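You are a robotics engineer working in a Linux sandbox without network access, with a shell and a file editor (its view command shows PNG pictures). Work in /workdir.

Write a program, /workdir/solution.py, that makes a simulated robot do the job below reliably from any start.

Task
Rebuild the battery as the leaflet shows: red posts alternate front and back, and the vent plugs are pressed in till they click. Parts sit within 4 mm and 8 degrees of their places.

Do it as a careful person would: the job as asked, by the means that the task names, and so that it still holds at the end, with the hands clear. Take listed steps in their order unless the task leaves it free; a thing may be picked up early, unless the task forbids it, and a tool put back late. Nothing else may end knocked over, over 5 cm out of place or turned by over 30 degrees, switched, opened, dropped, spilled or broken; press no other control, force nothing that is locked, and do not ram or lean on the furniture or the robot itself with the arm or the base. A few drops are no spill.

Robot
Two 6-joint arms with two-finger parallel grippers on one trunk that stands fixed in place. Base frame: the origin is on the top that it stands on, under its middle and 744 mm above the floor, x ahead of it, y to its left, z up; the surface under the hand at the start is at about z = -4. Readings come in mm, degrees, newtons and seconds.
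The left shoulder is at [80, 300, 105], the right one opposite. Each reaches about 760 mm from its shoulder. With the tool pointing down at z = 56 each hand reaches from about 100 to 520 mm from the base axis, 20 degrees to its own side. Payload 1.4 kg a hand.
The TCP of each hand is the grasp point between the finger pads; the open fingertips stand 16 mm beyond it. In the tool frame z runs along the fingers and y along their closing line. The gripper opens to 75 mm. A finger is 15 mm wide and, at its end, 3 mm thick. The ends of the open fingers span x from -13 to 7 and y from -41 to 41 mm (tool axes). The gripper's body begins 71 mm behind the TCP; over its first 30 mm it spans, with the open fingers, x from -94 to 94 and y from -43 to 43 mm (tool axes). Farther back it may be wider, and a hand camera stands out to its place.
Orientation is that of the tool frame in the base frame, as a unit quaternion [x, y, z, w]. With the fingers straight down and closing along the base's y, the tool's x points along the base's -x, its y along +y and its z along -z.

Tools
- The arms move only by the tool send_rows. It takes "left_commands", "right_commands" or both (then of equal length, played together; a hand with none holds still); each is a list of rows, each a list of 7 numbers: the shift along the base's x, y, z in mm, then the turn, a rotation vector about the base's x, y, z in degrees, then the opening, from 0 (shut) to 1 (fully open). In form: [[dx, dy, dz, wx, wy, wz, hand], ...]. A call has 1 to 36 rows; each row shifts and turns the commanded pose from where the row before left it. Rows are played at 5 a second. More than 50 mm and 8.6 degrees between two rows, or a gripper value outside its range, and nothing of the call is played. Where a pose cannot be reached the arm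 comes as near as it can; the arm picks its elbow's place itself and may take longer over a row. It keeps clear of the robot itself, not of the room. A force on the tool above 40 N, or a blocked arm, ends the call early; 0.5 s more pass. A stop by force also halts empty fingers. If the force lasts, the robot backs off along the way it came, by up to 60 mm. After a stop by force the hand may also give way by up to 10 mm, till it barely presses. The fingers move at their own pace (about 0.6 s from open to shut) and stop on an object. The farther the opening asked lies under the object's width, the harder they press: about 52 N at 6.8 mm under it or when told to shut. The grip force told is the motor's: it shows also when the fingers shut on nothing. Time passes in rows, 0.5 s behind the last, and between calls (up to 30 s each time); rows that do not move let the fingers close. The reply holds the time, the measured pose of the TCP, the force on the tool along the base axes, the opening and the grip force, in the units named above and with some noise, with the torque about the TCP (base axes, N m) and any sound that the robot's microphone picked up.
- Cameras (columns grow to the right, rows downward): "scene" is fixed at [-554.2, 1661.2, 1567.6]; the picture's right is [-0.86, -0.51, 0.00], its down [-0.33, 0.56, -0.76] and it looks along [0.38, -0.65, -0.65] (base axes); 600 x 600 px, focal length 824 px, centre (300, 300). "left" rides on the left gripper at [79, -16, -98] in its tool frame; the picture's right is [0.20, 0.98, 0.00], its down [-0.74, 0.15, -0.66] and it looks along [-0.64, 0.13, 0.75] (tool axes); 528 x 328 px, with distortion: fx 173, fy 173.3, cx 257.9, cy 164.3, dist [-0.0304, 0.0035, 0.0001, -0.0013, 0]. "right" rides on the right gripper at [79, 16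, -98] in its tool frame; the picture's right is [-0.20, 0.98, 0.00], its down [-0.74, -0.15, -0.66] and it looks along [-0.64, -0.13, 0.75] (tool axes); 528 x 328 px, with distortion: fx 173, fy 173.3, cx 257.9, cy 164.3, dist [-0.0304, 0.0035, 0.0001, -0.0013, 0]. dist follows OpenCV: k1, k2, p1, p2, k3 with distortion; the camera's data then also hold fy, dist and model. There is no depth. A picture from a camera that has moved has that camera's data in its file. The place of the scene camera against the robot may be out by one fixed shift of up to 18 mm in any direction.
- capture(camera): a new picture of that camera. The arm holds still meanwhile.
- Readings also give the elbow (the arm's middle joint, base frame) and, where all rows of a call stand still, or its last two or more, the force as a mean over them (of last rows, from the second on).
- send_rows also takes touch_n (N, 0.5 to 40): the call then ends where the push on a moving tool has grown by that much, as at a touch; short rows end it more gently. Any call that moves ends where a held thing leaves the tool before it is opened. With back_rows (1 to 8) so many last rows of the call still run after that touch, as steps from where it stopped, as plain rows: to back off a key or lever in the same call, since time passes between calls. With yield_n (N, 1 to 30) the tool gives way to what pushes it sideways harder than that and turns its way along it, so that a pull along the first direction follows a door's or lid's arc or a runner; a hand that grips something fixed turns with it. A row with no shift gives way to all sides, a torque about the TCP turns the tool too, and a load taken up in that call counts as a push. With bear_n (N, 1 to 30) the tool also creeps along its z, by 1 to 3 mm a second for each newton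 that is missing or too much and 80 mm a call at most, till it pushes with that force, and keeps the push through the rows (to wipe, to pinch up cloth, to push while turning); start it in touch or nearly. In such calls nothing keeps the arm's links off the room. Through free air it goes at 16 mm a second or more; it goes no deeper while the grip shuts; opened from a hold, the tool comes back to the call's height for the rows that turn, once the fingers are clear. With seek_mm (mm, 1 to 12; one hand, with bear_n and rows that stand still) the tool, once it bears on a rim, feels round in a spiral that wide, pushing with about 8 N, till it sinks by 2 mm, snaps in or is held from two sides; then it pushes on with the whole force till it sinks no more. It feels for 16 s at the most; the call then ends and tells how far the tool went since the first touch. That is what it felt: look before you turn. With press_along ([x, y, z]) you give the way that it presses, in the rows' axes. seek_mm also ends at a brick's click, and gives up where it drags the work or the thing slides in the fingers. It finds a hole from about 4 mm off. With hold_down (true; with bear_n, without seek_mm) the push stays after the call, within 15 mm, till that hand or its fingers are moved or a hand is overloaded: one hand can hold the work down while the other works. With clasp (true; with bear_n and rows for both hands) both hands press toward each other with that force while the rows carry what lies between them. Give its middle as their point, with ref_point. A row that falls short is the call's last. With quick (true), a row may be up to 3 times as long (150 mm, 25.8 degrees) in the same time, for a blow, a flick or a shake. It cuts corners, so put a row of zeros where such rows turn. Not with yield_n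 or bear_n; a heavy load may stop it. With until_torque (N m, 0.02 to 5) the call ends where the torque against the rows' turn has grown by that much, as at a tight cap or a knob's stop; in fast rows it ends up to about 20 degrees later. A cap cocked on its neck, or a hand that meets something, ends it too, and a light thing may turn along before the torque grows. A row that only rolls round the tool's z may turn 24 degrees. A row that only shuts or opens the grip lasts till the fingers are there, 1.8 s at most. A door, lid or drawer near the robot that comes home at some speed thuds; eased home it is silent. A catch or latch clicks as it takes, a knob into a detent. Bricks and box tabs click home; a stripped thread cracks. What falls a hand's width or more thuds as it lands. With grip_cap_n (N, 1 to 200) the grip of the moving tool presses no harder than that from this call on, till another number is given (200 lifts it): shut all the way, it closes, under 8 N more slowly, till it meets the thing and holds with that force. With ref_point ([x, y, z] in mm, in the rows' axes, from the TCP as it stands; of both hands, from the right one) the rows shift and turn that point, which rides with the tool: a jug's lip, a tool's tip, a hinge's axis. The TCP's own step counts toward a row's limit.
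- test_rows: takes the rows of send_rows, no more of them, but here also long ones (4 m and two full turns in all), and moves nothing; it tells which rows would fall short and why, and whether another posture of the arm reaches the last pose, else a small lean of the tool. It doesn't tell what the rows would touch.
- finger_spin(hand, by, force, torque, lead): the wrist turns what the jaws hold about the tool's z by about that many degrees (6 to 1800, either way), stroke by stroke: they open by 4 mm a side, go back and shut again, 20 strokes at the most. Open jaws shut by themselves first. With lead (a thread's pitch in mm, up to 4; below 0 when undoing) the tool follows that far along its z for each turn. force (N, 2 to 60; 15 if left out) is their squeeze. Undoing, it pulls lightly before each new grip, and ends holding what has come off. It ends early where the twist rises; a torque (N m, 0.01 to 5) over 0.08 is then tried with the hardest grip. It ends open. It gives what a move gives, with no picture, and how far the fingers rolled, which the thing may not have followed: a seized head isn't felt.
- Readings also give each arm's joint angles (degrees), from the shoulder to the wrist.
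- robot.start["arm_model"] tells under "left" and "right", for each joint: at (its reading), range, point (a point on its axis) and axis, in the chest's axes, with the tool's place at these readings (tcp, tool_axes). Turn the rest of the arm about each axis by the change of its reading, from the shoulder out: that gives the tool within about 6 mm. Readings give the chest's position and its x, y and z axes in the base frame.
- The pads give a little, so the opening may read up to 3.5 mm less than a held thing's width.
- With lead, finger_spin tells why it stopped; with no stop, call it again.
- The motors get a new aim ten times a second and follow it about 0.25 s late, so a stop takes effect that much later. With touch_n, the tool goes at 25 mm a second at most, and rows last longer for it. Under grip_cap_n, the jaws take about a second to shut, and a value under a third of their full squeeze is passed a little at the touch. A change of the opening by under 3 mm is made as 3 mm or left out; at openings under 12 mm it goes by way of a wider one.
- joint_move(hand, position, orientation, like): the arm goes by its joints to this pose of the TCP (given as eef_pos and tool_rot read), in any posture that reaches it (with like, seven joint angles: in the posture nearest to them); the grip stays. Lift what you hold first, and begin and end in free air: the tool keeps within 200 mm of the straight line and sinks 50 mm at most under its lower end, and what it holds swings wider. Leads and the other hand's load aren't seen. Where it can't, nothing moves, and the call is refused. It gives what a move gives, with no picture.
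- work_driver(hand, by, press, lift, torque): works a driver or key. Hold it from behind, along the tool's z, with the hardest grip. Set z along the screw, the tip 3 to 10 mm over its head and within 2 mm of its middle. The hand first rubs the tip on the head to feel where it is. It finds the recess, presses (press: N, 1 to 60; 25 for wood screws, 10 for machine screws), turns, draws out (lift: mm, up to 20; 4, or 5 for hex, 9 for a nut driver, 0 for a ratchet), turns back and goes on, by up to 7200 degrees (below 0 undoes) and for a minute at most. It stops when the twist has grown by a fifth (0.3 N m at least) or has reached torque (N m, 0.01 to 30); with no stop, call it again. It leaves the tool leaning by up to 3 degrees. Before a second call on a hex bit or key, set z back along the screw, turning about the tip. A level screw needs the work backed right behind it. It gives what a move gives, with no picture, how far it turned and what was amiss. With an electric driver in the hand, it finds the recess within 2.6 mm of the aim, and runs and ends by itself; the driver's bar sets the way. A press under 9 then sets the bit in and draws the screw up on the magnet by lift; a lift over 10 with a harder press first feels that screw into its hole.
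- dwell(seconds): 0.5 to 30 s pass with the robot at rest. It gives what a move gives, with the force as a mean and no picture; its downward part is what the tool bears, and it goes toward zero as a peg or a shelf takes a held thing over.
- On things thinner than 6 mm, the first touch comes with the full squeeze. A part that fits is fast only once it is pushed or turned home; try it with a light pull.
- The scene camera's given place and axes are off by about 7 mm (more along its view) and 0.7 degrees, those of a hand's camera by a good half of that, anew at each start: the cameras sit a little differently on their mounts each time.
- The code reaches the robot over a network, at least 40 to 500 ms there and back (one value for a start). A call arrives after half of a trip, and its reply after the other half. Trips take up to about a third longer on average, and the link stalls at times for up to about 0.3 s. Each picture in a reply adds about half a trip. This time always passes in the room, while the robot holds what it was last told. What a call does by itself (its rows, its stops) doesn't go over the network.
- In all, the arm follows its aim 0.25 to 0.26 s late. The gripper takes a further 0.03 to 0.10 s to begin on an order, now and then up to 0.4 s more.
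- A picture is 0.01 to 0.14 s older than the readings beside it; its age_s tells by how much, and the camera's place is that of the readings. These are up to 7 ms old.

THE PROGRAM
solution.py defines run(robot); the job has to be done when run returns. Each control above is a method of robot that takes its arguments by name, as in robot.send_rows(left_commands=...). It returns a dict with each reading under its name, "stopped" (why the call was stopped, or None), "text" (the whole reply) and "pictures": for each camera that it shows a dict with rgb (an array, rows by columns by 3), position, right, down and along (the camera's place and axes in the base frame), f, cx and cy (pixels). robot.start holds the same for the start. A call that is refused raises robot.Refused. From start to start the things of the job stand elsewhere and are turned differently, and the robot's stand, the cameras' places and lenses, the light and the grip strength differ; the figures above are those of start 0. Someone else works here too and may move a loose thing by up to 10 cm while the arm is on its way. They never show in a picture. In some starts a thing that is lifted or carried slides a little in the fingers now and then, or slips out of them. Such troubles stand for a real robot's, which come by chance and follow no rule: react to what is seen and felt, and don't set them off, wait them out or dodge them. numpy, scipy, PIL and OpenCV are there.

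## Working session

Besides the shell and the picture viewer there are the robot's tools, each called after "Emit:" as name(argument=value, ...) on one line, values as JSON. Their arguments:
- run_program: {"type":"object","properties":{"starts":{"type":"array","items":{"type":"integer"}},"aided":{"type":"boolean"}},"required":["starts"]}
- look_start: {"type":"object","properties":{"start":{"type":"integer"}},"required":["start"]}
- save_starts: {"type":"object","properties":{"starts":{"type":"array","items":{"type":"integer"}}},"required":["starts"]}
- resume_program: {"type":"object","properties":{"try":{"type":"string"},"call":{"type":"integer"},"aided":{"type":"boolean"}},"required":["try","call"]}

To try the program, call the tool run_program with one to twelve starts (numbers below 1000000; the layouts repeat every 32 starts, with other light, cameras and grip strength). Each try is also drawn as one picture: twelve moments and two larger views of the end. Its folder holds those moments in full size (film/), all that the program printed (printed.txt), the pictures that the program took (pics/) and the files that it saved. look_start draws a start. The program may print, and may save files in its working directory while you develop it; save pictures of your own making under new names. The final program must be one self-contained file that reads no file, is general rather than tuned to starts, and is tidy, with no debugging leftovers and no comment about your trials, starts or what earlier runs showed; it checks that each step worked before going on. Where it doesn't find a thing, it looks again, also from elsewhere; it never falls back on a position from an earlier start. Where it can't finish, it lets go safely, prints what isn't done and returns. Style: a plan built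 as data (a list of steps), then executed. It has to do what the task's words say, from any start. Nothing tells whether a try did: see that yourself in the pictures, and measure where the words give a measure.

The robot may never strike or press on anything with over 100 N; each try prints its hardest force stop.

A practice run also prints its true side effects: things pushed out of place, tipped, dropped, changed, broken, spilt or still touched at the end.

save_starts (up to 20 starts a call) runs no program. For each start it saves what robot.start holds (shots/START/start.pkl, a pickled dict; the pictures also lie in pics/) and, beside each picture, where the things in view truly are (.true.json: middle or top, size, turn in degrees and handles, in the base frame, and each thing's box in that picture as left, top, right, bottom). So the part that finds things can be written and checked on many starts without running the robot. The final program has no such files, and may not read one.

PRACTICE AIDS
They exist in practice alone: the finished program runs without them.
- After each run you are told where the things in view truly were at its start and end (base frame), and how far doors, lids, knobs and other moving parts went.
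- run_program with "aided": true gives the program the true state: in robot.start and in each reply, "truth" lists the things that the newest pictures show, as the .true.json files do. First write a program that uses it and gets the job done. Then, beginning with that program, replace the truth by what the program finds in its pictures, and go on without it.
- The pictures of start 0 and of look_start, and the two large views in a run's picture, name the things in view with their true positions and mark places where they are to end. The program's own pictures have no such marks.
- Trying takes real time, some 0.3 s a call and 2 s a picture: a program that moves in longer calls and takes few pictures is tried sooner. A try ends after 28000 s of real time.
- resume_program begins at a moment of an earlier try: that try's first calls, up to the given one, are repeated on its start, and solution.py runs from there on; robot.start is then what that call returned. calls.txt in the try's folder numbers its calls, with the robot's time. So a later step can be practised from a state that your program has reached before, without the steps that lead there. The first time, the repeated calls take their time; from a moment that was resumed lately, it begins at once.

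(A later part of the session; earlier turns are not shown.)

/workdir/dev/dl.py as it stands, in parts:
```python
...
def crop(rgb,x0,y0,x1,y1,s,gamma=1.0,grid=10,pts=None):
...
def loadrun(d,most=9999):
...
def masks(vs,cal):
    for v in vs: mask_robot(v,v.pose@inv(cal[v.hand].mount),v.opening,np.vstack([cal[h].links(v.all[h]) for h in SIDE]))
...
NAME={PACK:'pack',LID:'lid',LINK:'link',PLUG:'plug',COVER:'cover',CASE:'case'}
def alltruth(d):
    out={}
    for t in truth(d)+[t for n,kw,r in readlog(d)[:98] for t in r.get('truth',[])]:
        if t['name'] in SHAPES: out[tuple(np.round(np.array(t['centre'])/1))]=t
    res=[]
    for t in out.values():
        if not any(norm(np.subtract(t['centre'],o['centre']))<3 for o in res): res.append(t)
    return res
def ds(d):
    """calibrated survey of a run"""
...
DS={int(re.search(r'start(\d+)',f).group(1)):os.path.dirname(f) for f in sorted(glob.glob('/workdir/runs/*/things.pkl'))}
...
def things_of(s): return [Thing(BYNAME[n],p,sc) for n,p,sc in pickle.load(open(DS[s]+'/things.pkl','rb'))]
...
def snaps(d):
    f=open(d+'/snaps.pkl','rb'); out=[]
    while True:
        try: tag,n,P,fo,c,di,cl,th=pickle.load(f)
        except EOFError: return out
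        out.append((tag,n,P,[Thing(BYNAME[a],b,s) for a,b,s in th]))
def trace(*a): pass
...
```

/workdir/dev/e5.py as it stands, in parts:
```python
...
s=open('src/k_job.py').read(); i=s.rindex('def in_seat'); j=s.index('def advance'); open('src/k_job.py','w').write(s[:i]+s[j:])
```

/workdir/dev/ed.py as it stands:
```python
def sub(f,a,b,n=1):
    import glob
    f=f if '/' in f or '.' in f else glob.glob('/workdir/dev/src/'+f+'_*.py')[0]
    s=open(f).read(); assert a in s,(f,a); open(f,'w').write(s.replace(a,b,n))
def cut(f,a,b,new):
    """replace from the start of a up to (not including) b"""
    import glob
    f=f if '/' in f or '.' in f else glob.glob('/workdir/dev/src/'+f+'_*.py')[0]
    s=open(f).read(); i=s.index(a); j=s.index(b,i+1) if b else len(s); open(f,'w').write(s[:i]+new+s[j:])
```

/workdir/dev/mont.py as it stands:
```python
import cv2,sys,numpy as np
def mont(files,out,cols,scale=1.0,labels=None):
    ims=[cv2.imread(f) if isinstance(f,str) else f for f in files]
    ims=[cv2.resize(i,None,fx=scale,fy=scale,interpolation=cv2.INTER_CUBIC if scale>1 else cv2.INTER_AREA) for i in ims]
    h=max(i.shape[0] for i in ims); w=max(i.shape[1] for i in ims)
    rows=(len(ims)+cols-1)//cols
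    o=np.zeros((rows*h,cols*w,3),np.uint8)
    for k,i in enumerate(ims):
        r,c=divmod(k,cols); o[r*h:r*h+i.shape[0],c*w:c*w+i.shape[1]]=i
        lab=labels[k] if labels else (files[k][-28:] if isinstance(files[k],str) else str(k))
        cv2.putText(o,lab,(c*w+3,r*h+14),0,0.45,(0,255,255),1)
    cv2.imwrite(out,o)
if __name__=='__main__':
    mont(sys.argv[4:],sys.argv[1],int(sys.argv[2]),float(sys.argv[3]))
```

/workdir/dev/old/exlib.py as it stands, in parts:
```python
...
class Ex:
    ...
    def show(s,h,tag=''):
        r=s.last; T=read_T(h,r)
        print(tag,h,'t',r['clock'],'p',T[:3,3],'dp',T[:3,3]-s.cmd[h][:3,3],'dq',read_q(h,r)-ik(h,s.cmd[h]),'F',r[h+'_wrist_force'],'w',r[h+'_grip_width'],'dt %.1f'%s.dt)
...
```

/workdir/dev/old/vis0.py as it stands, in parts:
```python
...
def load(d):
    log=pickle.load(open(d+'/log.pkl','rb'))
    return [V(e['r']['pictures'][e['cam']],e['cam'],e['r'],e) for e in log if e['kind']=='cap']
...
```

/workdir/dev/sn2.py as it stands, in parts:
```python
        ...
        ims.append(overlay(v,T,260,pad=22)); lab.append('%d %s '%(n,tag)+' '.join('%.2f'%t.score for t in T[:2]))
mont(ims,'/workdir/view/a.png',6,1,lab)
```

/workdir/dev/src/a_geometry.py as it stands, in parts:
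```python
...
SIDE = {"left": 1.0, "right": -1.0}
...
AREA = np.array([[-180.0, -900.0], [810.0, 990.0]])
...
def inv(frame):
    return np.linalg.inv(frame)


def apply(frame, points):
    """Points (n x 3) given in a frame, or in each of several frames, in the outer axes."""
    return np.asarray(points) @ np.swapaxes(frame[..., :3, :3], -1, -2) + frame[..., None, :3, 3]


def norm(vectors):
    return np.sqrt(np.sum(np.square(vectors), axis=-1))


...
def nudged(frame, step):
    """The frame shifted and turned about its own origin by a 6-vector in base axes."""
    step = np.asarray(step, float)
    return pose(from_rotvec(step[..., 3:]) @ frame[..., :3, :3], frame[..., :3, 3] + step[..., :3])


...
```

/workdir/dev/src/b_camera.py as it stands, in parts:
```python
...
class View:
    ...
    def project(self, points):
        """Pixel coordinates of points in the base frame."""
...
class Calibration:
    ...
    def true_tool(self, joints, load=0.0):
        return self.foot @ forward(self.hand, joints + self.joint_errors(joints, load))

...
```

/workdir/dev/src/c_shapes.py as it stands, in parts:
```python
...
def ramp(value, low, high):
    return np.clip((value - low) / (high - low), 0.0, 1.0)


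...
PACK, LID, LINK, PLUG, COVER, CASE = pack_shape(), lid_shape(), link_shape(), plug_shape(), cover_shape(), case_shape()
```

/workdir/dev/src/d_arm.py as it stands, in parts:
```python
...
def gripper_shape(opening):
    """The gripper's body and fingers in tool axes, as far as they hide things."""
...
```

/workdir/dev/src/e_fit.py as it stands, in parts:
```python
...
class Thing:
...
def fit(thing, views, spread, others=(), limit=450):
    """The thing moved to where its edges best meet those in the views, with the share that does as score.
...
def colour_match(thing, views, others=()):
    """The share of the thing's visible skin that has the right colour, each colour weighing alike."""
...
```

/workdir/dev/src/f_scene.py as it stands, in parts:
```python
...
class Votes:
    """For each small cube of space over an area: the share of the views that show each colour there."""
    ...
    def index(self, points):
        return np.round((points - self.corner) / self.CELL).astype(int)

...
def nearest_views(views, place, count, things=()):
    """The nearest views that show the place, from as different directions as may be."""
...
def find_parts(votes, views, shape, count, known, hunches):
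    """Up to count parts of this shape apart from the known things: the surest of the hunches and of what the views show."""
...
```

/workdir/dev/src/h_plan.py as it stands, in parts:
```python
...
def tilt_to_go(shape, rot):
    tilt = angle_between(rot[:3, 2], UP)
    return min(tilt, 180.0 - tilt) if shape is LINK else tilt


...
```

```bash
cd /workdir/dev; sed -n '/^class View/,/^def calib/p' src/b_camera.py | head -70; grep -n "def colour_classes" -A22 src/*.py | cut -d- -f3- | cut -c1-170
cat > q51.py <<'E'
from dl import *
import collections
def blur(rgb):
    g=rgb.astype(np.float32).mean(2); a,b=(ndimage.gaussian_gradient_magnitude(g,s) for s in (.7,2.))
    k=(a>np.percentile(a,98))&(a==ndimage.maximum_filter(a,3)); r=np.median(a[k]/b[k]); return r
rows=[]
for d in sorted(glob.glob('/workdir/runs/02[3-9]_start*')+glob.glob('/workdir/runs/03*_start*')):
    if not os.path.exists(d+'/things.pkl'): continue
    S=collections.defaultdict(list); cur=None
    for l in open(d+'/trace.txt'):
        w=l.split()
        if len(w)>3 and w[2]=='==': cur={'plate':'pack','vent':'plug','plus':'cover'}.get(w[3],w[3]); h='left' if ' left ' in l else 'right'; wide='w45' in l or cur!='link'
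        if len(w)>3 and w[2] in('held','look','after') and cur and wide: S[h,w[2][0],cur].append(float(w[3]))
    for h in SIDE:
        fs=sorted(glob.glob(d+'/pics/*%s.png'%h))[:33:4]; ims=[cv2.imread(f) for f in fs]; B=[blur(i) for i in ims]
        noise=np.median([np.median(np.abs(cv2.Laplacian(i.astype(np.float32).mean(2),-1))) for i in ims])
        rows.append((np.median(B[1:]),'%-12s %-5s b0 %.2f sd %.2f noise %.1f I %3d '%(d[14:],h,B[0],np.std(B[1:]),noise,np.median(ims[1:]))+' | '.join(k+' '+' '.join('%2d'%(100*np.median(S[h,t,k])) if S[h,t,k] else ' -' for t in 'lha') for k in ('pack','link','plug'))))
for b,t in sorted(rows): print('%.2f'%b,t)
E
python3 q51.py
```

```text
class View:
    """A picture of a hand camera, with the joint readings it was taken at and its true pose."""

    def __init__(self, hand, picture, calibration, load):
        self.hand, self.rgb, self.load = hand, np.asarray(picture["rgb"], np.uint8), load
        self.focal = np.array([picture["f"], picture.get("fy", picture["f"])])
        self.centre = np.array([picture["cx"], picture["cy"]])
        self.distortion = np.array(picture.get("dist", np.zeros(5)), float)
        self.joints = inverse(hand, told_camera_pose(picture) @ inv(calibration.told_mount))
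        self.pose = calibration.true_tool(self.joints, load) @ calibration.mount
        self.clear = np.ones(self.rgb.shape[:2], np.uint8)
        self.light = bench_light(self.rgb)

    def project(self, points):
        """Pixel coordinates of points in the base frame."""
        local = (points - self.pose[:3, 3]) @ self.pose[:3, :3]
        depth = np.maximum(local[..., 2], 1e-3)
        x, y = local[..., 0] / depth, local[..., 1] / depth
        k1, k2, p1, p2, _ = self.distortion
        r2 = np.minimum(x * x + y * y, 6.0)
        gain = 1.0 + r2 * (k1 + k2 * r2) + 2 * (p1 * np.clip(y, -3, 3) + p2 * np.clip(x, -3, 3))
        return np.stack([x * gain + p2 * r2, y * gain + p1 * r2], -1) * self.focal + self.centre

    def rays(self, pixels):
        """Unit directions, in the base frame, of the rays through pixels (n x 2)."""
        matrix = np.array([[self.focal[0], 0, self.centre[0]], [0, self.focal[1], self.centre[1]], [0, 0, 1]])
        flat = cv2.undistortPoints(np.asarray(pixels, float).reshape(-1, 1, 2), matrix, self.distortion)[:, 0]
        return unit(np.column_stack([flat, np.ones(len(flat))]) @ self.pose[:3, :3].T)


def told_camera_pose(picture):
    axes = np.column_stack([picture["right"], picture["down"], picture["along"]])
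    return pose(Rotation.from_matrix(axes).as_matrix(), picture["position"])


def sample(image, pixels, how=cv2.INTER_LINEAR):
    """The image's values at pixel coordinates (... x 2); zero outside it."""
    flat = np.clip(pixels, -9, 9999).astype(np.float32).reshape(-1, 2)
    count = len(flat)
    padded = np.zeros(((count // 256 + 1) * 256, 2), np.float32)
    padded[:count] = flat
    values = cv2.remap(image, padded.reshape(-1, 256, 2), None, how)
    return values.reshape((-1,) + image.shape[2:])[:count].reshape(pixels.shape[:-1] + image.shape[2:])


class Calibration:
    """How one arm's true joint angles and its camera's mount differ from what the robot tells."""

    SAG = np.array([0.0, 0.045, 0.08, 0.4, 0.9, 0.8])
    SPREAD = np.ravel([[3.0, 3.0, 3.0, 0.3, 0.3, 0.3],          # the camera's mount
                       [1.5, 1.5, 1.5, 3.0, 3.0, 3.0],          # the joints' zeros
                       [0.01, 0.05, 0.05, 0.4, 0.4, 0.4],       # their sag, in degrees for each N m
                       [15.0, 6.0, 6.0, 1.2, 1.2, 0.01]])       # the arm's foot

    def __init__(self, hand, start):
        model = start["arm_model"][hand]
        tool = pose(Rotation.from_matrix(np.transpose(model["tool_axes"])).as_matrix(), start[hand + "_eef_pos"])
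        self.hand = hand
        self.told_mount = inv(tool) @ told_camera_pose(start["pictures"][hand])
        self.errors = np.zeros(len(self.SPREAD))

    @property
    def mount(self):
        return nudged(self.told_mount, self.errors[:6])

    @property
    def foot(self):
        base = pose(place=arm_base(self.hand))
        return nudged(base, self.errors[18:]) @ inv(base)

src/c_shapes.py:22:def colour_classes(rgb, light):
    """How well colours (... x 3) fit each of the classes, from 0 to 1."""
    logs = np.log(rgb.astype(np.float32) + 6.0) - light.astype(np.float32)
    level = logs[..., 1]
    red, blue = logs[..., 0] - level, logs[..., 2] - level
    lit = ramp(level, -1.9, -1.4)
    green = ramp(-red - 0.7 * blue, 0.13, 0.25) * ramp(-red, 0.06, 0.14) * ramp(blue, -0.5, -0.35) * lit
    yellow = ramp(-blue - 1.3 * np.maximum(red, 0.05), 0.2, 0.4) * lit
    reddish = ramp(red + 0.55 * np.minimum(blue, 0.0), 0.18, 0.42) * ramp(level + red, -1.5, -1.0)
    wood = ramp(red - blue, 0.28, 0.45) * ramp(red, 0.06, 0.16) * (1 - yellow) * (1 - reddish) * lit
    dull = (1 - green) * (1 - wood) * (1 - yellow) * (1 - reddish) * ramp(red - blue, -0.4, -0.22)
    grey = dull * ramp(blue, -0.2, -0.1)
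    black, white = ramp(-level, 0.75, 1.15), ramp(level, 0.25, 0.45)
    return np.stack([green, wood, yellow, reddish, grey * ramp(level, -1.5, -1.0), dull * black,
                     dull * white * ramp(red - blue, 0.0, 0.05), dull * lit], -1)


class Shape:
    """A rigid thing made of boxes and round pieces, with the edges and colours that show in pictures."""

    def __init__(self, spacing):
        self.spacing = spacing
        self.solids = np.zeros((0, 12, 4))
2.07 027_start3   left  b0 1.93 sd 0.14 noise 3.0 I 104 pack 67 60 65 | link 71 49 61 | plug 85 70  -
2.12 028_start27  left  b0 1.90 sd 0.19 noise 3.7 I 118 pack 60 53  - | link  -  -  - | plug  -  -  -
2.14 027_start7   right b0 2.24 sd 0.27 noise 2.7 I 101 pack 69 61 66 | link 73 54 57 | plug 80 72 93
2.16 023_start15  left  b0 1.96 sd 0.16 noise 4.7 I 120 pack 71 64  - | link  -  -  - | plug  -  -  -
2.17 028_start25  right b0 2.10 sd 0.19 noise 3.3 I  89 pack 65 65 64 | link 71 46 62 | plug  -  -  -
2.19 028_start26  left  b0 2.09 sd 0.24 noise 2.7 I  90 pack 67 64  - | link  -  -  - | plug  -  -  -
2.22 026_start17  left  b0 2.07 sd 0.14 noise 2.7 I 111 pack 70 62 71 | link 77 53 61 | plug 90 75  -
2.25 028_start23  left  b0 2.00 sd 0.15 noise 2.3 I 109 pack 67 64 67 | link 74 50 64 | plug 84 71  -
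2.31 026_start20  right b0 2.18 sd 0.15 noise 4.3 I  87 pack  -  -  - | link  -  -  - | plug  -  -  -
2.37 025_start7   right b0 2.24 sd 0.29 noise 2.7 I 103 pack 69 62 68 | link 76 55 56 | plug  -  -  -
2.41 026_start12  right b0 2.02 sd 0.22 noise 2.7 I  93 pack  -  -  - | link 74 70 78 | plug 78 72  -
2.42 025_start14  left  b0 2.13 sd 0.13 noise 3.3 I 109 pack 70 66 68 | link 74 53 67 | plug 89 82  -
2.43 023_start12  right b0 2.02 sd 0.20 noise 2.7 I  93 pack  -  -  - | link  -  -  - | plug  -  -  -
2.43 023_start14  left  b0 2.13 sd 0.15 noise 3.3 I 113 pack 73 65 70 | link 73 56 69 | plug 72 66  -
2.45 025_start12  right b0 2.02 sd 0.23 noise 2.7 I  95 pack  -  -  - | link 78 66 79 | plug 75 66  -
2.53 025_start0   left  b0 2.31 sd 0.22 noise 4.7 I  98 pack 71 66 71 | link 80 59 68 | plug 88 82  -
2.60 028_start26  right b0 2.76 sd 0.31 noise 3.7 I  85 pack 74 67 73 | link 51 67 69 | plug 90 87  -
2.70 023_start9   left  b0 2.55 sd 0.25 noise 2.3 I 103 pack 76 64 77 | link 84 60 69 | plug 89 82  -
2.71 028_start24  left  b0 2.52 sd 0.31 noise 5.0 I 109 pack 80 66  - | link  -  -  - | plug  -  -  -
2.72 026_start20  left  b0 2.40 sd 0.28 noise 2.3 I  92 pack 74 67 74 | link 73 61 75 | plug 90 90  -
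2.76 025_start13  left  b0 2.50 sd 0.22 noise 3.0 I  96 pack 74 64 76 | link 82 67 70 | plug 92 70  -
2.76 028_start25  left  b0 2.49 sd 0.28 noise 2.7 I  90 pack 71 68  - | link  -  -  - | plug  -  -  -
2.80 025_start0   right b0 2.51 sd 0.28 noise 3.0 I  93 pack  -  -  - | link  -  -  - | plug 78 75  -
2.81 026_start19  right b0 2.84 sd 0.32 noise 3.3 I 120 pack  -  -  - | link  -  -  - | plug  -  -  -
2.88 023_start10  right b0 2.81 sd 0.31 noise 2.7 I 105 pack  -  -  - | link  -  -  - | plug 81 66  -
2.89 028_start21  left  b0 2.54 sd 0.31 noise 4.0 I 114 pack 77 63 76 | link 84 57 68 | plug  -  -  -
2.90 026_start5   right b0 2.35 sd 0.34 noise 3.0 I 119 pack 72 66  - | link 78 67 62 | plug 85 81  -
2.90 026_start17  right b0 2.42 sd 0.28 noise 4.3 I 104 pack  -  -  - | link  -  -  - | plug  -  -  -
2.97 023_start9   right b0 2.76 sd 0.30 noise 2.0 I 107 pack  -  -  - | link  -  -  - | plug  -  -  -
2.97 026_start19  left  b0 2.76 sd 0.24 noise 2.3 I 102 pack 77 66 80 | link 82 66 72 | plug 92 66  -
3.00 027_start16  right b0 2.48 sd 0.34 noise 4.0 I 102 pack 77 65 78 | link 79 71 74 | plug 90 78  -
3.02 028_start24  right b0 3.32 sd 0.56 noise 3.0 I  96 pack 78 66 79 | link 81 63 74 | plug 91 86  -
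3.05 027_start22  left  b0 2.67 sd 0.47 noise 3.7 I  99 pack 74 74  - | link  -  -  - | plug  -  -  -
3.07 026_start22  left  b0 2.67 sd 0.48 noise 3.7 I  99 pack 73 76  - | link  -  -  - | plug  -  -  -
3.11 027_start22  right b0 2.78 sd 0.52 noise 4.0 I  91 pack 78 65 79 | link 78 68 74 | plug 90 82  -
3.12 027_start16  left  b0 2.60 sd 0.17 noise 3.7 I  97 pack 79 59 72 | link  -  -  - | plug  -  -  -
3.17 026_start22  right b0 2.78 sd 0.52 noise 4.0 I  91 pack 77 65 79 | link 79 68 73 | plug 82 74  -
3.18 025_start14  right b0 2.76 sd 0.37 noise 4.7 I 117 pack  -  -  - | link 40 74 66 | plug 83 85  -
3.18 023_start15  right b0 2.78 sd 0.31 noise 4.3 I 103 pack 77 64 77 | link 83 71 79 | plug 92 77  -
3.18 028_start27  right b0 3.31 sd 0.33 noise 2.7 I 104 pack 77 64 76 | link 83 67 76 | plug 91 80  -
3.20 027_start11  left  b0 2.99 sd 0.33 noise 3.7 I  98 pack 78 67 80 | link 82 67 70 | plug 93 72  -
3.21 025_start13  right b0 3.13 sd 0.34 noise 2.3 I  94 pack 65 63  - | link  -  -  - | plug  -  -  -
3.27 025_start18  left  b0 2.84 sd 0.28 noise 4.3 I  95 pack 77 63 82 | link 81 66 74 | plug 91 76  -
3.28 027_start3   right b0 3.08 sd 0.40 noise 3.7 I 106 pack 73 70  - | link  -  -  - | plug 90 80  -
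3.30 026_start12  left  b0 2.83 sd 0.40 noise 4.3 I 101 pack 77 66 79 | link 80 73 76 | plug 85 74  -
3.33 023_start12  left  b0 2.82 sd 0.45 noise 4.3 I 101 pack 75 67 80 | link  -  -  - | plug  -  -  -
3.33 027_start7   left  b0 2.86 sd 0.39 noise 6.0 I 102 pack  -  -  - | link  -  -  - | plug  -  -  -
3.33 028_start21  right b0 2.65 sd 0.43 noise 4.7 I 123 pack 79 65 77 | link 83 74 80 | plug 88 82  -
3.33 025_start7   left  b0 2.86 sd 0.32 noise 6.3 I 101 pack 69 66  - | link  -  -  - | plug  -  -  -
3.33 023_start18  left  b0 2.84 sd 0.33 noise 4.3 I  97 pack 76 62 81 | link 83 63 72 | plug 91 74  -
3.34 025_start12  left  b0 2.83 sd 0.42 noise 4.3 I 100 pack 78 62 80 | link 82 70 72 | plug 82 61  -
3.35 028_start23  right b0 3.44 sd 0.40 noise 4.7 I 100 pack  -  -  - | link  -  -  - | plug 81 66  -
3.35 023_start14  right b0 2.76 sd 0.39 noise 4.7 I 119 pack  -  -  - | link 85 67 64 | plug 70 87  -
3.44 026_start5   left  b0 2.79 sd 0.32 noise 4.7 I 114 pack 77 65 78 | link 82 81 88 | plug 80 83  -
3.46 023_start10  left  b0 2.94 sd 0.37 noise 6.3 I  90 pack 77 64 79 | link 81 68 68 | plug 91 81  -
3.48 027_start1   left  b0 3.60 sd 0.44 noise 6.3 I 129 pack 78 65 78 | link 80 70 74 | plug 92 76  -
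3.50 025_start18  right b0 3.05 sd 0.46 noise 2.0 I 108 pack 74 71  - | link  -  -  - | plug  -  -  -
3.60 023_start18  right b0 3.05 sd 0.38 noise 2.0 I 111 pack 70 68  - | link  -  -  - | plug  -  -  -
4.04 027_start11  right b0 3.35 sd 0.38 noise 4.0 I  98 pack  -  -  - | link  -  -  - | plug  -  -  -
4.05 027_start1   right b0 3.72 sd 0.43 noise 4.3 I 118 pack  -  -  - | link 87 78  - | plug  -  -  -
```

```bash
cd /workdir/dev; cat > q52.py <<'E'
from dl import *
import collections
def sharpness(rgb):
    g=rgb.astype(np.float32).mean(2); a,b=(ndimage.gaussian_gradient_magnitude(g,s) for s in (.7,2.))
    k=(a>np.percentile(a,98))&(a==ndimage.maximum_filter(a,3)); return np.median(a[k]/b[k])
def sharp(rgb,a,s,pre=0):
    if pre: rgb=cv2.GaussianBlur(rgb.astype(np.float32),(0,0),pre)
    rgb=rgb.astype(np.float32)
    return np.clip(rgb+a*(rgb-cv2.GaussianBlur(rgb,(0,0),s))+.5,0,255).astype(np.uint8)
for r in sys.argv[1:]:
    d='/workdir/runs/'+r; vs,cal=loadrun(d); Ps,err,G=pickle.load(open(d+'/cal.pkl','rb'))
    for h in SIDE: cal[h].errors=err[h]
    S=snaps(d); raw={n:vs[n-1].rgb for _,n,_,_ in S}; rg=np.random.default_rng(0)
    for a,s,pre in ((0,1,0),(1,1.,0),(2,1.,0),(3,.8,0),(1.2,1.5,0),(3,1.,0),(5,.7,0)):
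        R=collections.defaultdict(list); B=[]; F=[]
        for tag,n,P,(t,) in S:
            if t.score<.42: continue
            v=vs[n-1]; v.pose=P; tool=P@inv(cal[v.hand].mount); v.rgb=sharp(raw[n],a,s,pre); B.append(sharpness(v.rgb)) if n%5==0 else 0
            o=[Thing(gripper_shape(v.opening),tool)]
            f=fit(t,[v],[1,1,1,1.5,1.5,1.5],o); 
            if tag!='after': R[NAME[t.shape],tag].append(f.score*(min(1,.3+colour_match(f,[v],o)) if tag=='look' else 1))
            if tag=='held': F.append(fit(Thing(t.shape,nudged(t.pose,np.array([9,9,0,0,0,60]))),[v],[1,1,1,1.5,1.5,1.5],o).score)
        print(r,(a,s,pre),'sharp %.2f'%np.median(B),' '.join('%s/%s %.2f'%(k[0],k[1][0],np.median(x)) for k,x in sorted(R.items())),'false %.2f'%np.mean(F),flush=True)
E
(python3 q52.py 028_start25 027_start3 > /tmp/a.txt &  python3 q52.py 028_start23 027_start16 > /tmp/b.txt; wait); cat /tmp/a.txt /tmp/b.txt
```

```text
028_start25 (0, 1, 0) sharp 1.97 lid/h 0.76 lid/l 0.76 link/h 0.47 link/l 0.68 pack/h 0.66 pack/l 0.68 false 0.21
028_start25 (1, 1.0, 0) sharp 2.28 lid/h 0.79 lid/l 0.80 link/h 0.56 link/l 0.74 pack/h 0.67 pack/l 0.74 false 0.26
028_start25 (2, 1.0, 0) sharp 2.54 lid/h 0.80 lid/l 0.83 link/h 0.62 link/l 0.78 pack/h 0.69 pack/l 0.76 false 0.30
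028_start25 (3, 0.8, 0) sharp 2.62 lid/h 0.81 lid/l 0.83 link/h 0.64 link/l 0.79 pack/h 0.70 pack/l 0.77 false 0.31
028_start25 (1.2, 1.5, 0) sharp 2.45 lid/h 0.80 lid/l 0.82 link/h 0.60 link/l 0.77 pack/h 0.69 pack/l 0.74 false 0.28
028_start25 (3, 1.0, 0) sharp 2.78 lid/h 0.81 lid/l 0.84 link/h 0.67 link/l 0.80 pack/h 0.68 pack/l 0.77 false 0.33
028_start25 (5, 0.7, 0) sharp 2.80 lid/h 0.81 lid/l 0.84 link/h 0.68 link/l 0.80 pack/h 0.69 pack/l 0.77 false 0.34
027_start3 (0, 1, 0) sharp 1.98 cover/h 0.82 cover/l 0.96 lid/h 0.75 lid/l 0.77 link/h 0.52 link/l 0.73 pack/h 0.66 pack/l 0.69 plug/h 0.72 plug/l 0.87 false 0.19
027_start3 (1, 1.0, 0) sharp 2.30 cover/h 0.84 cover/l 0.96 lid/h 0.78 lid/l 0.82 link/h 0.60 link/l 0.78 pack/h 0.65 pack/l 0.75 plug/h 0.76 plug/l 0.89 false 0.23
027_start3 (2, 1.0, 0) sharp 2.58 cover/h 0.87 cover/l 0.96 lid/h 0.80 lid/l 0.85 link/h 0.66 link/l 0.82 pack/h 0.62 pack/l 0.78 plug/h 0.78 plug/l 0.89 false 0.27
027_start3 (3, 0.8, 0) sharp 2.66 cover/h 0.88 cover/l 0.97 lid/h 0.81 lid/l 0.85 link/h 0.67 link/l 0.82 pack/h 0.62 pack/l 0.78 plug/h 0.78 plug/l 0.90 false 0.28
027_start3 (1.2, 1.5, 0) sharp 2.47 cover/h 0.85 cover/l 0.97 lid/h 0.80 lid/l 0.84 link/h 0.65 link/l 0.82 pack/h 0.62 pack/l 0.77 plug/h 0.77 plug/l 0.90 false 0.25
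027_start3 (3, 1.0, 0) sharp 2.85 cover/h 0.88 cover/l 0.97 lid/h 0.82 lid/l 0.86 link/h 0.70 link/l 0.84 pack/h 0.62 pack/l 0.78 plug/h 0.79 plug/l 0.90 false 0.30
027_start3 (5, 0.7, 0) sharp 2.89 cover/h 0.89 cover/l 0.97 lid/h 0.82 lid/l 0.86 link/h 0.70 link/l 0.84 pack/h 0.62 pack/l 0.78 plug/h 0.79 plug/l 0.89 false 0.31
028_start23 (0, 1, 0) sharp 2.00 cover/h 0.77 cover/l 0.92 lid/h 0.78 lid/l 0.80 link/h 0.52 link/l 0.77 pack/h 0.64 pack/l 0.67 plug/h 0.71 plug/l 0.86 false 0.21
028_start23 (1, 1.0, 0) sharp 2.36 cover/h 0.76 cover/l 0.94 lid/h 0.81 lid/l 0.84 link/h 0.60 link/l 0.82 pack/h 0.62 pack/l 0.73 plug/h 0.71 plug/l 0.87 false 0.24
028_start23 (2, 1.0, 0) sharp 2.63 cover/h 0.74 cover/l 0.94 lid/h 0.82 lid/l 0.87 link/h 0.67 link/l 0.85 pack/h 0.61 pack/l 0.76 plug/h 0.72 plug/l 0.88 false 0.27
028_start23 (3, 0.8, 0) sharp 2.71 cover/h 0.74 cover/l 0.94 lid/h 0.83 lid/l 0.87 link/h 0.68 link/l 0.85 pack/h 0.61 pack/l 0.77 plug/h 0.73 plug/l 0.88 false 0.28
028_start23 (1.2, 1.5, 0) sharp 2.52 cover/h 0.74 cover/l 0.92 lid/h 0.82 lid/l 0.86 link/h 0.65 link/l 0.84 pack/h 0.61 pack/l 0.76 plug/h 0.73 plug/l 0.87 false 0.25
028_start23 (3, 1.0, 0) sharp 2.84 cover/h 0.71 cover/l 0.94 lid/h 0.83 lid/l 0.89 link/h 0.71 link/l 0.87 pack/h 0.61 pack/l 0.78 plug/h 0.73 plug/l 0.87 false 0.29
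028_start23 (5, 0.7, 0) sharp 2.92 cover/h 0.72 cover/l 0.94 lid/h 0.84 lid/l 0.88 link/h 0.71 link/l 0.86 pack/h 0.62 pack/l 0.78 plug/h 0.73 plug/l 0.88 false 0.30
027_start16 (0, 1, 0) sharp 2.63 cover/h 0.88 cover/l 0.95 lid/h 0.84 lid/l 0.87 link/h 0.76 link/l 0.84 pack/h 0.63 pack/l 0.79 plug/h 0.80 plug/l 0.91 false 0.23
027_start16 (1, 1.0, 0) sharp 3.42 cover/h 0.89 cover/l 0.96 lid/h 0.87 lid/l 0.91 link/h 0.81 link/l 0.88 pack/h 0.62 pack/l 0.81 plug/h 0.80 plug/l 0.93 false 0.29
027_start16 (2, 1.0, 0) sharp 3.93 cover/h 0.89 cover/l 0.96 lid/h 0.87 lid/l 0.93 link/h 0.83 link/l 0.90 pack/h 0.64 pack/l 0.83 plug/h 0.81 plug/l 0.94 false 0.32
027_start16 (3, 0.8, 0) sharp 4.11 cover/h 0.88 cover/l 0.96 lid/h 0.88 lid/l 0.93 link/h 0.85 link/l 0.91 pack/h 0.65 pack/l 0.83 plug/h 0.81 plug/l 0.94 false 0.34
027_start16 (1.2, 1.5, 0) sharp 3.63 cover/h 0.89 cover/l 0.96 lid/h 0.87 lid/l 0.92 link/h 0.82 link/l 0.89 pack/h 0.61 pack/l 0.83 plug/h 0.81 plug/l 0.93 false 0.31
027_start16 (3, 1.0, 0) sharp 4.30 cover/h 0.90 cover/l 0.96 lid/h 0.87 lid/l 0.93 link/h 0.85 link/l 0.90 pack/h 0.64 pack/l 0.83 plug/h 0.81 plug/l 0.94 false 0.35
027_start16 (5, 0.7, 0) sharp 4.52 cover/h 0.90 cover/l 0.96 lid/h 0.88 lid/l 0.92 link/h 0.87 link/l 0.90 pack/h 0.67 pack/l 0.83 plug/h 0.81 plug/l 0.95 false 0.37
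```

```bash
cd /workdir/dev; python3 - <<'E'
from ed import *
sub('b','''self.hand, self.rgb, self.load = hand, np.asarray(picture["rgb"], np.uint8), load''','''self.hand, self.rgb, self.load = hand, calibration.sharpened(np.asarray(picture["rgb"], np.float32)), load''')
sub('b','''        self.errors = np.zeros(len(self.SPREAD))
''','''        self.errors, self.sharpness = np.zeros(len(self.SPREAD)), []

    def sharpened(self, rgb):
        """The picture with the blur taken out that the camera's first pictures show."""
        if len(self.sharpness) < 32:
            fine, coarse = (ndimage.gaussian_gradient_magnitude(rgb.mean(2), scale) for scale in (0.7, 2.0))
            edges = (fine >= np.percentile(fine, 98)) & (fine == ndimage.maximum_filter(fine, 3))
            self.sharpness.append(np.median(fine[edges] / (coarse[edges] + 1e-3)))
        amount = 2.0 * ramp(-np.median(self.sharpness), -2.95, -2.0)
        return np.clip(rgb + amount * (rgb - cv2.GaussianBlur(rgb, (0, 0), 1.0)) + 0.5, 0, 255).astype(np.uint8)
''')
E
sed -n '/^class Calibration/,$p' src/b_camera.py | sed -n '28,$p'
cat > q53.py <<'E'
from dl import *
# link finding in cached surveys
for s in map(int,sys.argv[1:]):
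    vs,cal,G=ds(s); th=[t for t in things_of(s) if t.shape is not LINK and (t.score>.5 or t.shape is CASE)]
    tr=[t for t in alltruth(DS[s]) if t['name']=='lead link']; T=apply(inv(G),[t['centre'] for t in tr]); t0=time.time()
    V=Votes(vs,AREA,132.,[t for t in th if t.shape in (CASE,LID,PACK)]); t1=time.time(); F=find_parts(V,vs,LINK,7,th,[]); o=[]
    for f in F:
        k=np.argmin(norm(T-f.place)); e=norm(T[k]-f.place); tilt=tilt_to_go(LINK,f.pose); tt=min(tr[k]['tilt'],180-tr[k]['tilt'])
        o.append('%.2f'%f.score+('(e%.1f %d/%d)'%(e,tilt,tt) if e<12 else '[%d %d %d t%d]'%(*f.place,tilt)))
    print(s,len(tr),' '.join(o),'%.0fs'%(time.time()-t1),flush=True)
E
(python3 q53.py 25 0 1 2 3 4 5 6 7 8 9 10 11 12 > /tmp/a.txt 2>&1 &  python3 q53.py 13 14 15 16 17 18 19 20 21 22 23 24 26 27 31 > /tmp/b.txt 2>&1; wait); cat /tmp/a.txt /tmp/b.txt
```

```text
        return nudged(self.told_mount, self.errors[:6])

    @property
    def foot(self):
        base = pose(place=arm_base(self.hand))
        return nudged(base, self.errors[18:]) @ inv(base)

    def joint_errors(self, joints, load):
        torques = gravity_torques(*arm_chain(self.hand, joints), load)
        return self.errors[6:12] + (self.SAG + self.errors[12:18]) * torques

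    def true_tool(self, joints, load=0.0):
        return self.foot @ forward(self.hand, joints + self.joint_errors(joints, load))

    def links(self, joints):
        return apply(self.foot, link_balls(self.hand, joints + self.errors[6:12]))

    def reading_for(self, tool, load=0.0):
        """The joint readings at which the tool truly has this pose (or these)."""
        joints = inverse(self.hand, inv(self.foot) @ tool)
        return joints - self.joint_errors(joints - self.errors[6:12], load)

    def camera_and_slopes(self, view, slack):
        """The camera's pose, and how it moves with the errors and with the joints' slack in this view."""
        points, axes, tool = arm_chain(self.hand, view.joints + self.joint_errors(view.joints, view.load) + slack)
        torques = gravity_torques(points, axes, tool, view.load)
        points, axes, tool = apply(self.foot, points), axes @ self.foot[:3, :3].T, self.foot @ tool
        camera = tool @ self.mount
        by_foot = np.eye(6)
        by_foot[:3, 3:] = np.radians(cross_matrices(points[0] - camera[:3, 3]))
        by_joint = np.vstack([np.radians(np.cross(axes, camera[:3, 3] - points)).T, axes.T])
        by_mount = np.kron(np.eye(2), tool[:3, :3])
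        return camera, np.hstack([by_mount, by_joint, by_joint * torques, by_foot]), by_joint


def laid_flat(view, corner, size, cell, colours):
    """The picture's brightness on a grid on the bench (rows along y), and where it has these colours."""
    x, y = np.meshgrid(*(corner[k] + np.arange(size[k], dtype=np.float32) * cell for k in (0, 1)))
    pixels = view.project(np.stack([x, y, 0 * x], -1)).astype(np.float32)
    flat = cv2.remap(cv2.cvtColor(view.rgb, cv2.COLOR_RGB2GRAY), pixels, None, cv2.INTER_CUBIC,
                     borderMode=cv2.BORDER_REPLICATE)
    plain = colour_classes(cv2.blur(view.rgb, (3, 3)), view.light)[..., colours].sum(2) > 0.4
    plain = cv2.morphologyEx(view.clear * plain, cv2.MORPH_CLOSE, np.ones((4, 4)))
    return flat, cv2.remap(plain, pixels, None, cv2.INTER_NEAREST)


def bench_features(view, cell=1.8, half=210):
    """SIFT features of the bench and its boards: their places and descriptors."""
    corner = view.pose[:2, 3] - half * cell
    flat, usable = laid_flat(view, corner, (2 * half, 2 * half), cell, [GREEN, WOOD])
    sift = cv2.SIFT_create(0, contrastThreshold=0.004, enable_precise_upscale=True)
    keys = {key.pt: key for key in sift.detect(flat, cv2.erode(usable, np.ones((3, 3)))) if key.size < 14}
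    keys = sorted(keys.values(), key=lambda key: -key.response)[:1000]
    if len(keys) < 10:
        return np.zeros((0, 3)), np.zeros((0, 128), np.float32)
    for key in keys:
        key.angle = 0.0
    keys, descriptors = sift.compute(flat, keys)
    places = np.array([key.pt for key in keys]) * cell + corner
    return np.column_stack([places, np.zeros(len(places))]), np.sqrt(descriptors / descriptors.sum(1, keepdims=True))


def match_features(a, b, rays_a, rays_b, reach):
    """Index pairs of features that look alike and agree with one relative pose of the two cameras."""
    none = np.zeros((0, 2), int)
    if min(len(rays_a), len(rays_b)) < 10:
        return none
    likeness = a[1] @ b[1].T
    first, second = np.arange(len(likeness)), likeness.argmax(1)
    best = likeness[first, second]
    mutual = likeness.max(0)[second] <= best
    likeness[first, second] = 0.0
    good = mutual & (best > 0.88) & (1 - best < 0.6 * (1 - likeness.max(1))) & (norm(a[0] - b[0][second]) < reach)
    first, second = first[good], second[good]
    if len(first) < 12:
        return none
    _, agree = cv2.findEssentialMat(rays_a[first, :2] / rays_a[first, 2:], rays_b[second, :2] / rays_b[second, 2:],
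                                    np.eye(3), cv2.USAC_FAST, 0.99, 0.006, 300)
    return none if agree is None or agree.sum() < 12 else np.column_stack([first, second])[agree.ravel() > 0]


def feature_tracks(views):
    """Sightings of points seen in several views: the view, the point and the ray in camera axes."""
    features = [bench_features(view) for view in views]
    rays = [unit(apply(inv(view.pose), found[0])) for view, found in zip(views, features)]
    starts = np.cumsum([0] + [len(r) for r in rays])
    pairs = []
    for a in range(len(views)):
        for b in range(a):
            apart = norm(views[a].pose[:3, 3] - views[b].pose[:3, 3])
            if apart < 450.0:
                matches = match_features(features[a], features[b], rays[a], rays[b], 80.0 + 0.6 * apart)
                pairs.append(matches + [starts[a], starts[b]])
    pairs = np.vstack(pairs)
    graph = sparse.coo_matrix((np.ones(len(pairs)), pairs.T), (starts[-1], starts[-1]))
    track = connected_components(graph, directed=False)[1]
    view = np.repeat(np.arange(len(views)), np.diff(starts))
    sightings = np.bincount(track)
    distinct = np.bincount(np.unique(track * len(views) + view) // len(views))
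    keep = ((sightings >= 3) & (sightings == distinct))[track]
    return view[keep], np.unique(track[keep], return_inverse=True)[1], np.vstack(rays)[keep]


def patch_tracks(views, cell=1.5, window=25):
    """Sightings of patches of the bare bench, found by matching each view with the mean of all."""
    size, reach = np.ceil((AREA[1] - AREA[0]) / cell).astype(int), 380.0
    total, weights, pieces = np.zeros(size[::-1], np.float32), np.zeros(size[::-1], np.float32), []
    for view in views:
        low, high = (np.clip((view.pose[:2, 3] + way - AREA[0]) // cell, 0, size).astype(int) for way in (-reach, reach))
        flat, bare = laid_flat(view, AREA[0] + low * cell, high - low, cell, [GREEN])
        bare = cv2.erode(bare, np.ones((5, 5))).astype(np.float32)
        logs = np.log(flat.astype(np.float32) + 6.0)
        smooth = cv2.GaussianBlur(logs * bare, (0, 0), 4.0) / (cv2.GaussianBlur(bare, (0, 0), 4.0) + 1e-6)
        grain = cv2.GaussianBlur(np.clip(1500.0 * (logs - smooth), -120, 120) * bare, (0, 0), 0.8)
        region = np.s_[low[1]:high[1], low[0]:high[0]]
        total[region] += grain
        weights[region] += bare
        pieces.append((low, region, (grain + 128.5).astype(np.uint8), cv2.blur(bare, (window, window)) > 0.9))
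    mean = (total / np.maximum(weights, 1.0) + 128.5).astype(np.uint8)
    patches = cv2.goodFeaturesToTrack(mean, 1200, 1e-4, 14, mask=(weights > 3.5).astype(np.uint8), blockSize=15)[:, 0]
    sightings = []
    for k, (view, (low, region, grain, bare)) in enumerate(zip(views, pieces)):
        which = np.flatnonzero(sample(bare.astype(np.uint8), patches - low, cv2.INTER_NEAREST))
        if len(which):
            before = (patches[which] - low).astype(np.float32)
            after = cv2.calcOpticalFlowPyrLK(mean[region].copy(), grain, before, None, winSize=(window, window),
                                             maxLevel=1)[0]
            around = np.mgrid[-10:11:2, -10:11:2].reshape(2, -1).T
            a, b = (sample(image, at[:, None] + around) - 128.0 for image, at in ((mean[region], before), (grain, after)))
            good = (np.sum(unit(a) * unit(b), 1) > 0.55) & (norm(after - before) < 5.0)
            places = np.column_stack([(after[good] + low) * cell + AREA[0], np.zeros(good.sum())])
            sightings.append((np.full(good.sum(), k), which[good], unit(apply(inv(view.pose), places))))
    view, patch, ray = map(np.concatenate, zip(*sightings))
    return view, np.unique(patch, return_inverse=True)[1], ray


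def adjust(views, calibrations, tracks, scales, flatness, slack_spread=0.12):
    """Bundle adjustment of the arms' errors on points within flatness of the bench, which becomes z = 0."""
    view, point, ray = tracks
    count, size = point.max() + 1, len(Calibration.SPREAD)
    block = {hand: slice(k * size, (k + 1) * size) for k, hand in enumerate(SIDE)}
    stiffness = np.concatenate([Calibration.SPREAD, Calibration.SPREAD, np.full(6 * len(views), slack_spread)]) ** -2.0
    state = np.concatenate([*(calibrations[hand].errors for hand in SIDE), np.zeros(6 * len(views))])
    rows = np.arange(len(view) + 1)
    places = None
    for scale in scales:
        slopes = np.zeros((len(views), 6, len(state)))
        for k, each in enumerate(views):
            own = slice(2 * size + 6 * k, 2 * size + 6 * k + 6)
            calibrations[each.hand].errors = state[block[each.hand]].copy()
            each.pose, slopes[k, :, block[each.hand]], slopes[k, :, own] = \
                calibrations[each.hand].camera_and_slopes(each, state[own])
        slopes = slopes.reshape(-1, len(state))
        cameras = np.array([each.pose for each in views])[view]
        seen = np.einsum("nij,nj->ni", cameras[:, :3, :3], ray)
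        if scale > 4.0 or places is None:
            across = np.eye(3) - seen[:, :, None] * seen[:, None, :]
            left, right = np.tile(np.diag([1e-6, 1e-6, flatness ** -2]), (count, 1, 1)), np.zeros((count, 3, 1))
            np.add.at(left, point, across)
            np.add.at(right, point, across @ cameras[:, :3, 3:])
            places = np.linalg.solve(left, right)[..., 0]
        offset = places[point] - cameras[:, :3, 3]
        toward = unit(offset)
        miss = 200.0 * norm(toward - seen)
        weight = (500.0 / np.sqrt(1.0 + (miss / scale) ** 2) / max(1.0, scale))[:, None, None]
        by_place = weight * (np.eye(3) - toward[:, :, None] * toward[:, None, :]) / norm(offset)[:, None, None]
        by_camera = np.concatenate([-by_place, weight * np.radians(cross_matrices(seen))], 2)
        residual = ((toward - seen) * weight[:, 0]).ravel()
        curvature = np.tile(np.diag([1e-3, 1e-3, flatness ** -2]), (count, 1, 1))
        np.add.at(curvature, point, by_place.transpose(0, 2, 1) @ by_place)
        softness = sparse.bsr_matrix((np.linalg.inv(curvature), np.arange(count), np.arange(count + 1))).tocsr()
        by_place = sparse.bsr_matrix((by_place, point, rows), (3 * len(view), 3 * count)).tocsr()
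        by_camera = sparse.bsr_matrix((by_camera, view, rows), (3 * len(view), 6 * len(views))).tocsr()
        coupling, pull = by_camera.T @ by_place, by_place.T @ residual + (places * UP).ravel() / flatness ** 2
        normal = slopes.T @ (by_camera.T @ by_camera - coupling @ softness @ coupling.T).toarray() @ slopes
        gradient = slopes.T @ (by_camera.T @ residual - coupling @ (softness @ pull))
        step = -np.linalg.solve(normal + np.diag(stiffness), gradient + stiffness * state)
        state += step
        places -= (softness @ (pull + coupling.T @ (slopes @ step))).reshape(-1, 3)
    adjust.debug = (state, miss, view, normal + np.diag(stiffness), places)  #DEV


def calibrate(views, calibrations):
    """Finds the arms' errors from views of the bench, and sets the views' poses."""
    adjust(views, calibrations, feature_tracks(views), (20.0, 10.0, 5.0, 3.0, 2.0, 1.0, 1.0, 0.6, 0.6, 0.6), 8.0)
    for _ in range(2):
        adjust(views, calibrations, patch_tracks(views), (2.0, 1.0, 0.5, 0.4, 0.4), 0.5)
25 5 0.73(e1.1 0/0) 0.70(e1.6 1/0) 0.70(e1.2 1/0) 0.69(e0.6 1/0) 0.59(e1.7 6/26) 9s
0 5 0.75(e0.7 10/0) 0.73(e0.2 2/0) 0.72(e0.8 3/0) 0.72(e0.6 3/0) 0.71(e0.8 1/0) 0.35[92 383 5 t83] 10s
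1 5 0.79(e0.4 2/0) 0.78(e0.6 12/14) 0.78(e0.5 3/0) 0.77(e1.0 2/0) 0.76(e0.4 0/0) 0.36[9 -324 6 t86] 0.34[28 -192 0 t80] 10s
2 5 0.79(e0.8 1/0) 0.78(e1.0 5/0) 0.77(e0.3 1/0) 0.76(e0.5 5/0) 0.76(e0.5 2/0) 0.38[21 -278 7 t84] 0.37[92 -383 13 t83] 9s
3 5 0.76(e0.7 0/0) 0.74(e0.3 1/0) 0.72(e1.6 1/0) 0.72(e1.1 5/0) 0.71(e0.9 2/0) 0.32[21 -315 6 t80] 0.31[78 401 7 t84] 9s
4 5 0.81(e1.1 0/0) 0.78(e0.7 1/0) 0.76(e0.6 1/0) 0.75(e0.4 0/0) 0.75(e0.5 1/0) 0.35[17 310 5 t88] 0.33[19 -295 5 t87] 8s
5 5 0.79(e0.5 0/0) 0.79(e0.7 1/0) 0.78(e0.7 9/11) 0.76(e1.0 5/0) 0.75(e1.1 2/0) 0.31[792 -542 10 t89] 0.31[17 -318 6 t9] 8s
6 5 0.80(e0.6 0/0) 0.78(e0.9 1/0) 0.75(e0.8 4/0) 0.75(e0.9 4/0) 0.74(e0.3 2/0) 0.39[34 -402 7 t88] 0.36[36 -194 4 t8] 9s
7 5 0.75(e0.5 1/0) 0.75(e0.7 0/0) 0.74(e0.6 1/0) 0.72(e0.2 0/0) 0.67(e1.4 7/0) 0.38[79 -401 9 t88] 0.35[23 310 6 t2] 9s
8 5 0.80(e0.6 0/1) 0.77(e0.4 12/12) 0.76(e0.9 1/0) 0.73(e0.6 4/0) 0.72(e0.8 3/0) 0.32[85 -407 9 t87] 0.32[36 384 14 t80] 9s
9 5 0.80(e0.3 0/0) 0.77(e0.8 2/0) 0.76(e1.2 1/0) 0.75(e0.5 3/0) 0.72(e1.0 1/0) 10s
10 5 0.82(e0.6 2/0) 0.78(e0.3 1/0) 0.75(e1.3 4/9) 0.74(e0.6 5/0) 0.73(e0.9 3/0) 0.39[19 299 6 t6] 0.38[76 402 12 t82] 9s
11 5 0.82(e0.2 0/0) 0.79(e0.6 2/0) 0.78(e0.6 2/0) 0.76(e0.2 1/0) 0.75(e1.1 2/0) 0.30[76 -401 6 t89] 10s
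12 5 0.74(e0.8 3/0) 0.74(e0.6 0/0) 0.74(e1.2 6/0) 0.72(e1.2 3/0) 0.71(e0.5 5/0) 0.38[16 -287 6 t85] 9s
13 5 0.77(e0.7 0/0) 0.75(e0.6 10/13) 0.74(e0.4 4/0) 0.72(e1.0 1/0) 0.68(e1.1 8/14) 0.34[25 -307 7 t88] 8s
14 5 0.76(e0.9 0/0) 0.75(e0.5 11/12) 0.75(e0.8 4/0) 0.75(e0.8 1/0) 0.75(e1.1 2/0) 0.34[88 -380 5 t86] 0.34[14 -324 5 t86] 10s
15 5 0.84(e0.6 2/0) 0.77(e0.6 8/10) 0.76(e0.2 1/0) 0.75(e0.4 1/0) 0.75(e0.6 5/12) 0.37[36 399 8 t85] 0.31[20 383 2 t4] 10s
16 5 0.79(e0.5 0/0) 0.77(e0.1 1/0) 0.77(e0.6 3/0) 0.77(e0.8 2/0) 0.76(e0.7 2/0) 0.32[19 303 3 t0] 8s
17 5 0.75(e0.7 0/0) 0.72(e0.7 3/0) 0.72(e0.4 6/0) 0.71(e0.9 5/0) 0.41[424 424 11 t88] 0.35[375 424 8 t86] 0.34[439 312 18 t10] 9s
18 5 0.82(e0.8 2/0) 0.81(e0.7 0/0) 0.81(e0.5 2/0) 0.79(e1.1 2/0) 0.79(e0.4 0/0) 0.37[14 -301 8 t89] 8s
19 4 0.81(e0.5 1/0) 0.77(e0.5 3/0) 0.75(e0.4 2/0) 0.74(e1.0 3/0) 0.34[93 -210 8 t78] 7s
20 5 0.76(e0.9 1/0) 0.73(e0.7 2/0) 0.73(e0.6 0/0) 0.72(e1.5 2/0) 0.63(e1.2 88/90) 0.35[37 194 4 t89] 0.34[47 -401 4 t85] 8s
21 5 0.82(e0.8 2/0) 0.80(e0.8 2/0) 0.79(e0.4 4/0) 0.76(e0.5 6/10) 0.76(e0.8 2/0) 0.36[15 311 10 t88] 9s
22 5 0.82(e0.5 2/0) 0.81(e1.2 3/0) 0.80(e0.2 0/0) 0.79(e0.7 1/0) 0.76(e0.6 2/0) 0.30[91 -374 7 t84] 7s
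23 5 0.73(e1.7 4/0) 0.72(e1.5 6/0) 0.71(e1.4 1/0) 0.70(e1.8 1/0) 0.67(e1.4 6/18) 0.44[84 -189 9 t89] 0.34[25 290 5 t6] 8s
24 5 0.83(e0.8 1/0) 0.82(e0.5 2/0) 0.81(e0.6 2/0) 0.79(e1.0 1/0) 0.77(e0.5 5/0) 0.34[76 189 7 t89] 0.31[91 365 8 t77] 10s
26 5 0.78(e0.5 2/0) 0.77(e0.4 2/0) 0.76(e0.1 3/0) 0.76(e0.6 0/0) 0.75(e1.3 1/0) 0.37[24 -212 4 t4] 0.34[77 398 9 t87] 10s
27 5 0.81(e0.1 0/0) 0.80(e0.2 1/0) 0.80(e0.8 5/0) 0.79(e0.5 0/0) 0.76(e0.9 11/12) 0.34[71 401 8 t79] 0.31[34 -401 6 t87] 10s
31 5 0.72(e0.5 4/0) 0.71(e1.6 1/0) 0.70(e1.0 6/0) 0.68(e1.5 5/0) 0.67(e1.2 4/0) 0.35[93 -384 11 t72] 0.35[91 383 14 t85] 10s
```

```bash
cd /workdir/dev; cat > q54.py <<'E'
from dl import *
# crops of a place from pictures lo..hi of a run: RUN lo hi x y z [r]
d='/workdir/runs/'+sys.argv[1]; lo,hi=map(int,sys.argv[2:4]); vs,cal=loadrun(d,hi); Ps,err,G=pickle.load(open(d+'/cal.pkl','rb'))
for h in SIDE: cal[h].errors=err[h]
vs=vs[lo-1:]
for v in vs: v.pose=cal[v.hand].true_tool(v.joints)@cal[v.hand].mount
masks(vs,cal); ims=[];lab=[]
for a in sys.argv[4:]:
  p=np.array(a.split(','),float); r=int(p[3]) if len(p)>3 else 50; p=p[:3]
  for v in nearest_views(vs,p,6):
    c=v.project(p).astype(int); x0,y0=np.clip(c-r,0,[528-2*r,328-2*r]); ims.append(crop(v.rgb,x0,y0,x0+2*r,y0+2*r,130/r,.7,0,[v.project(p)])); lab.append('%d'%(vs.index(v)+lo))
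mont(ims,'/workdir/view/a.png',6,1,lab)
E
python3 q54.py 028_start25 323 386 158,310,20,70 410,-305,8,30
```

```text
(no output)
```

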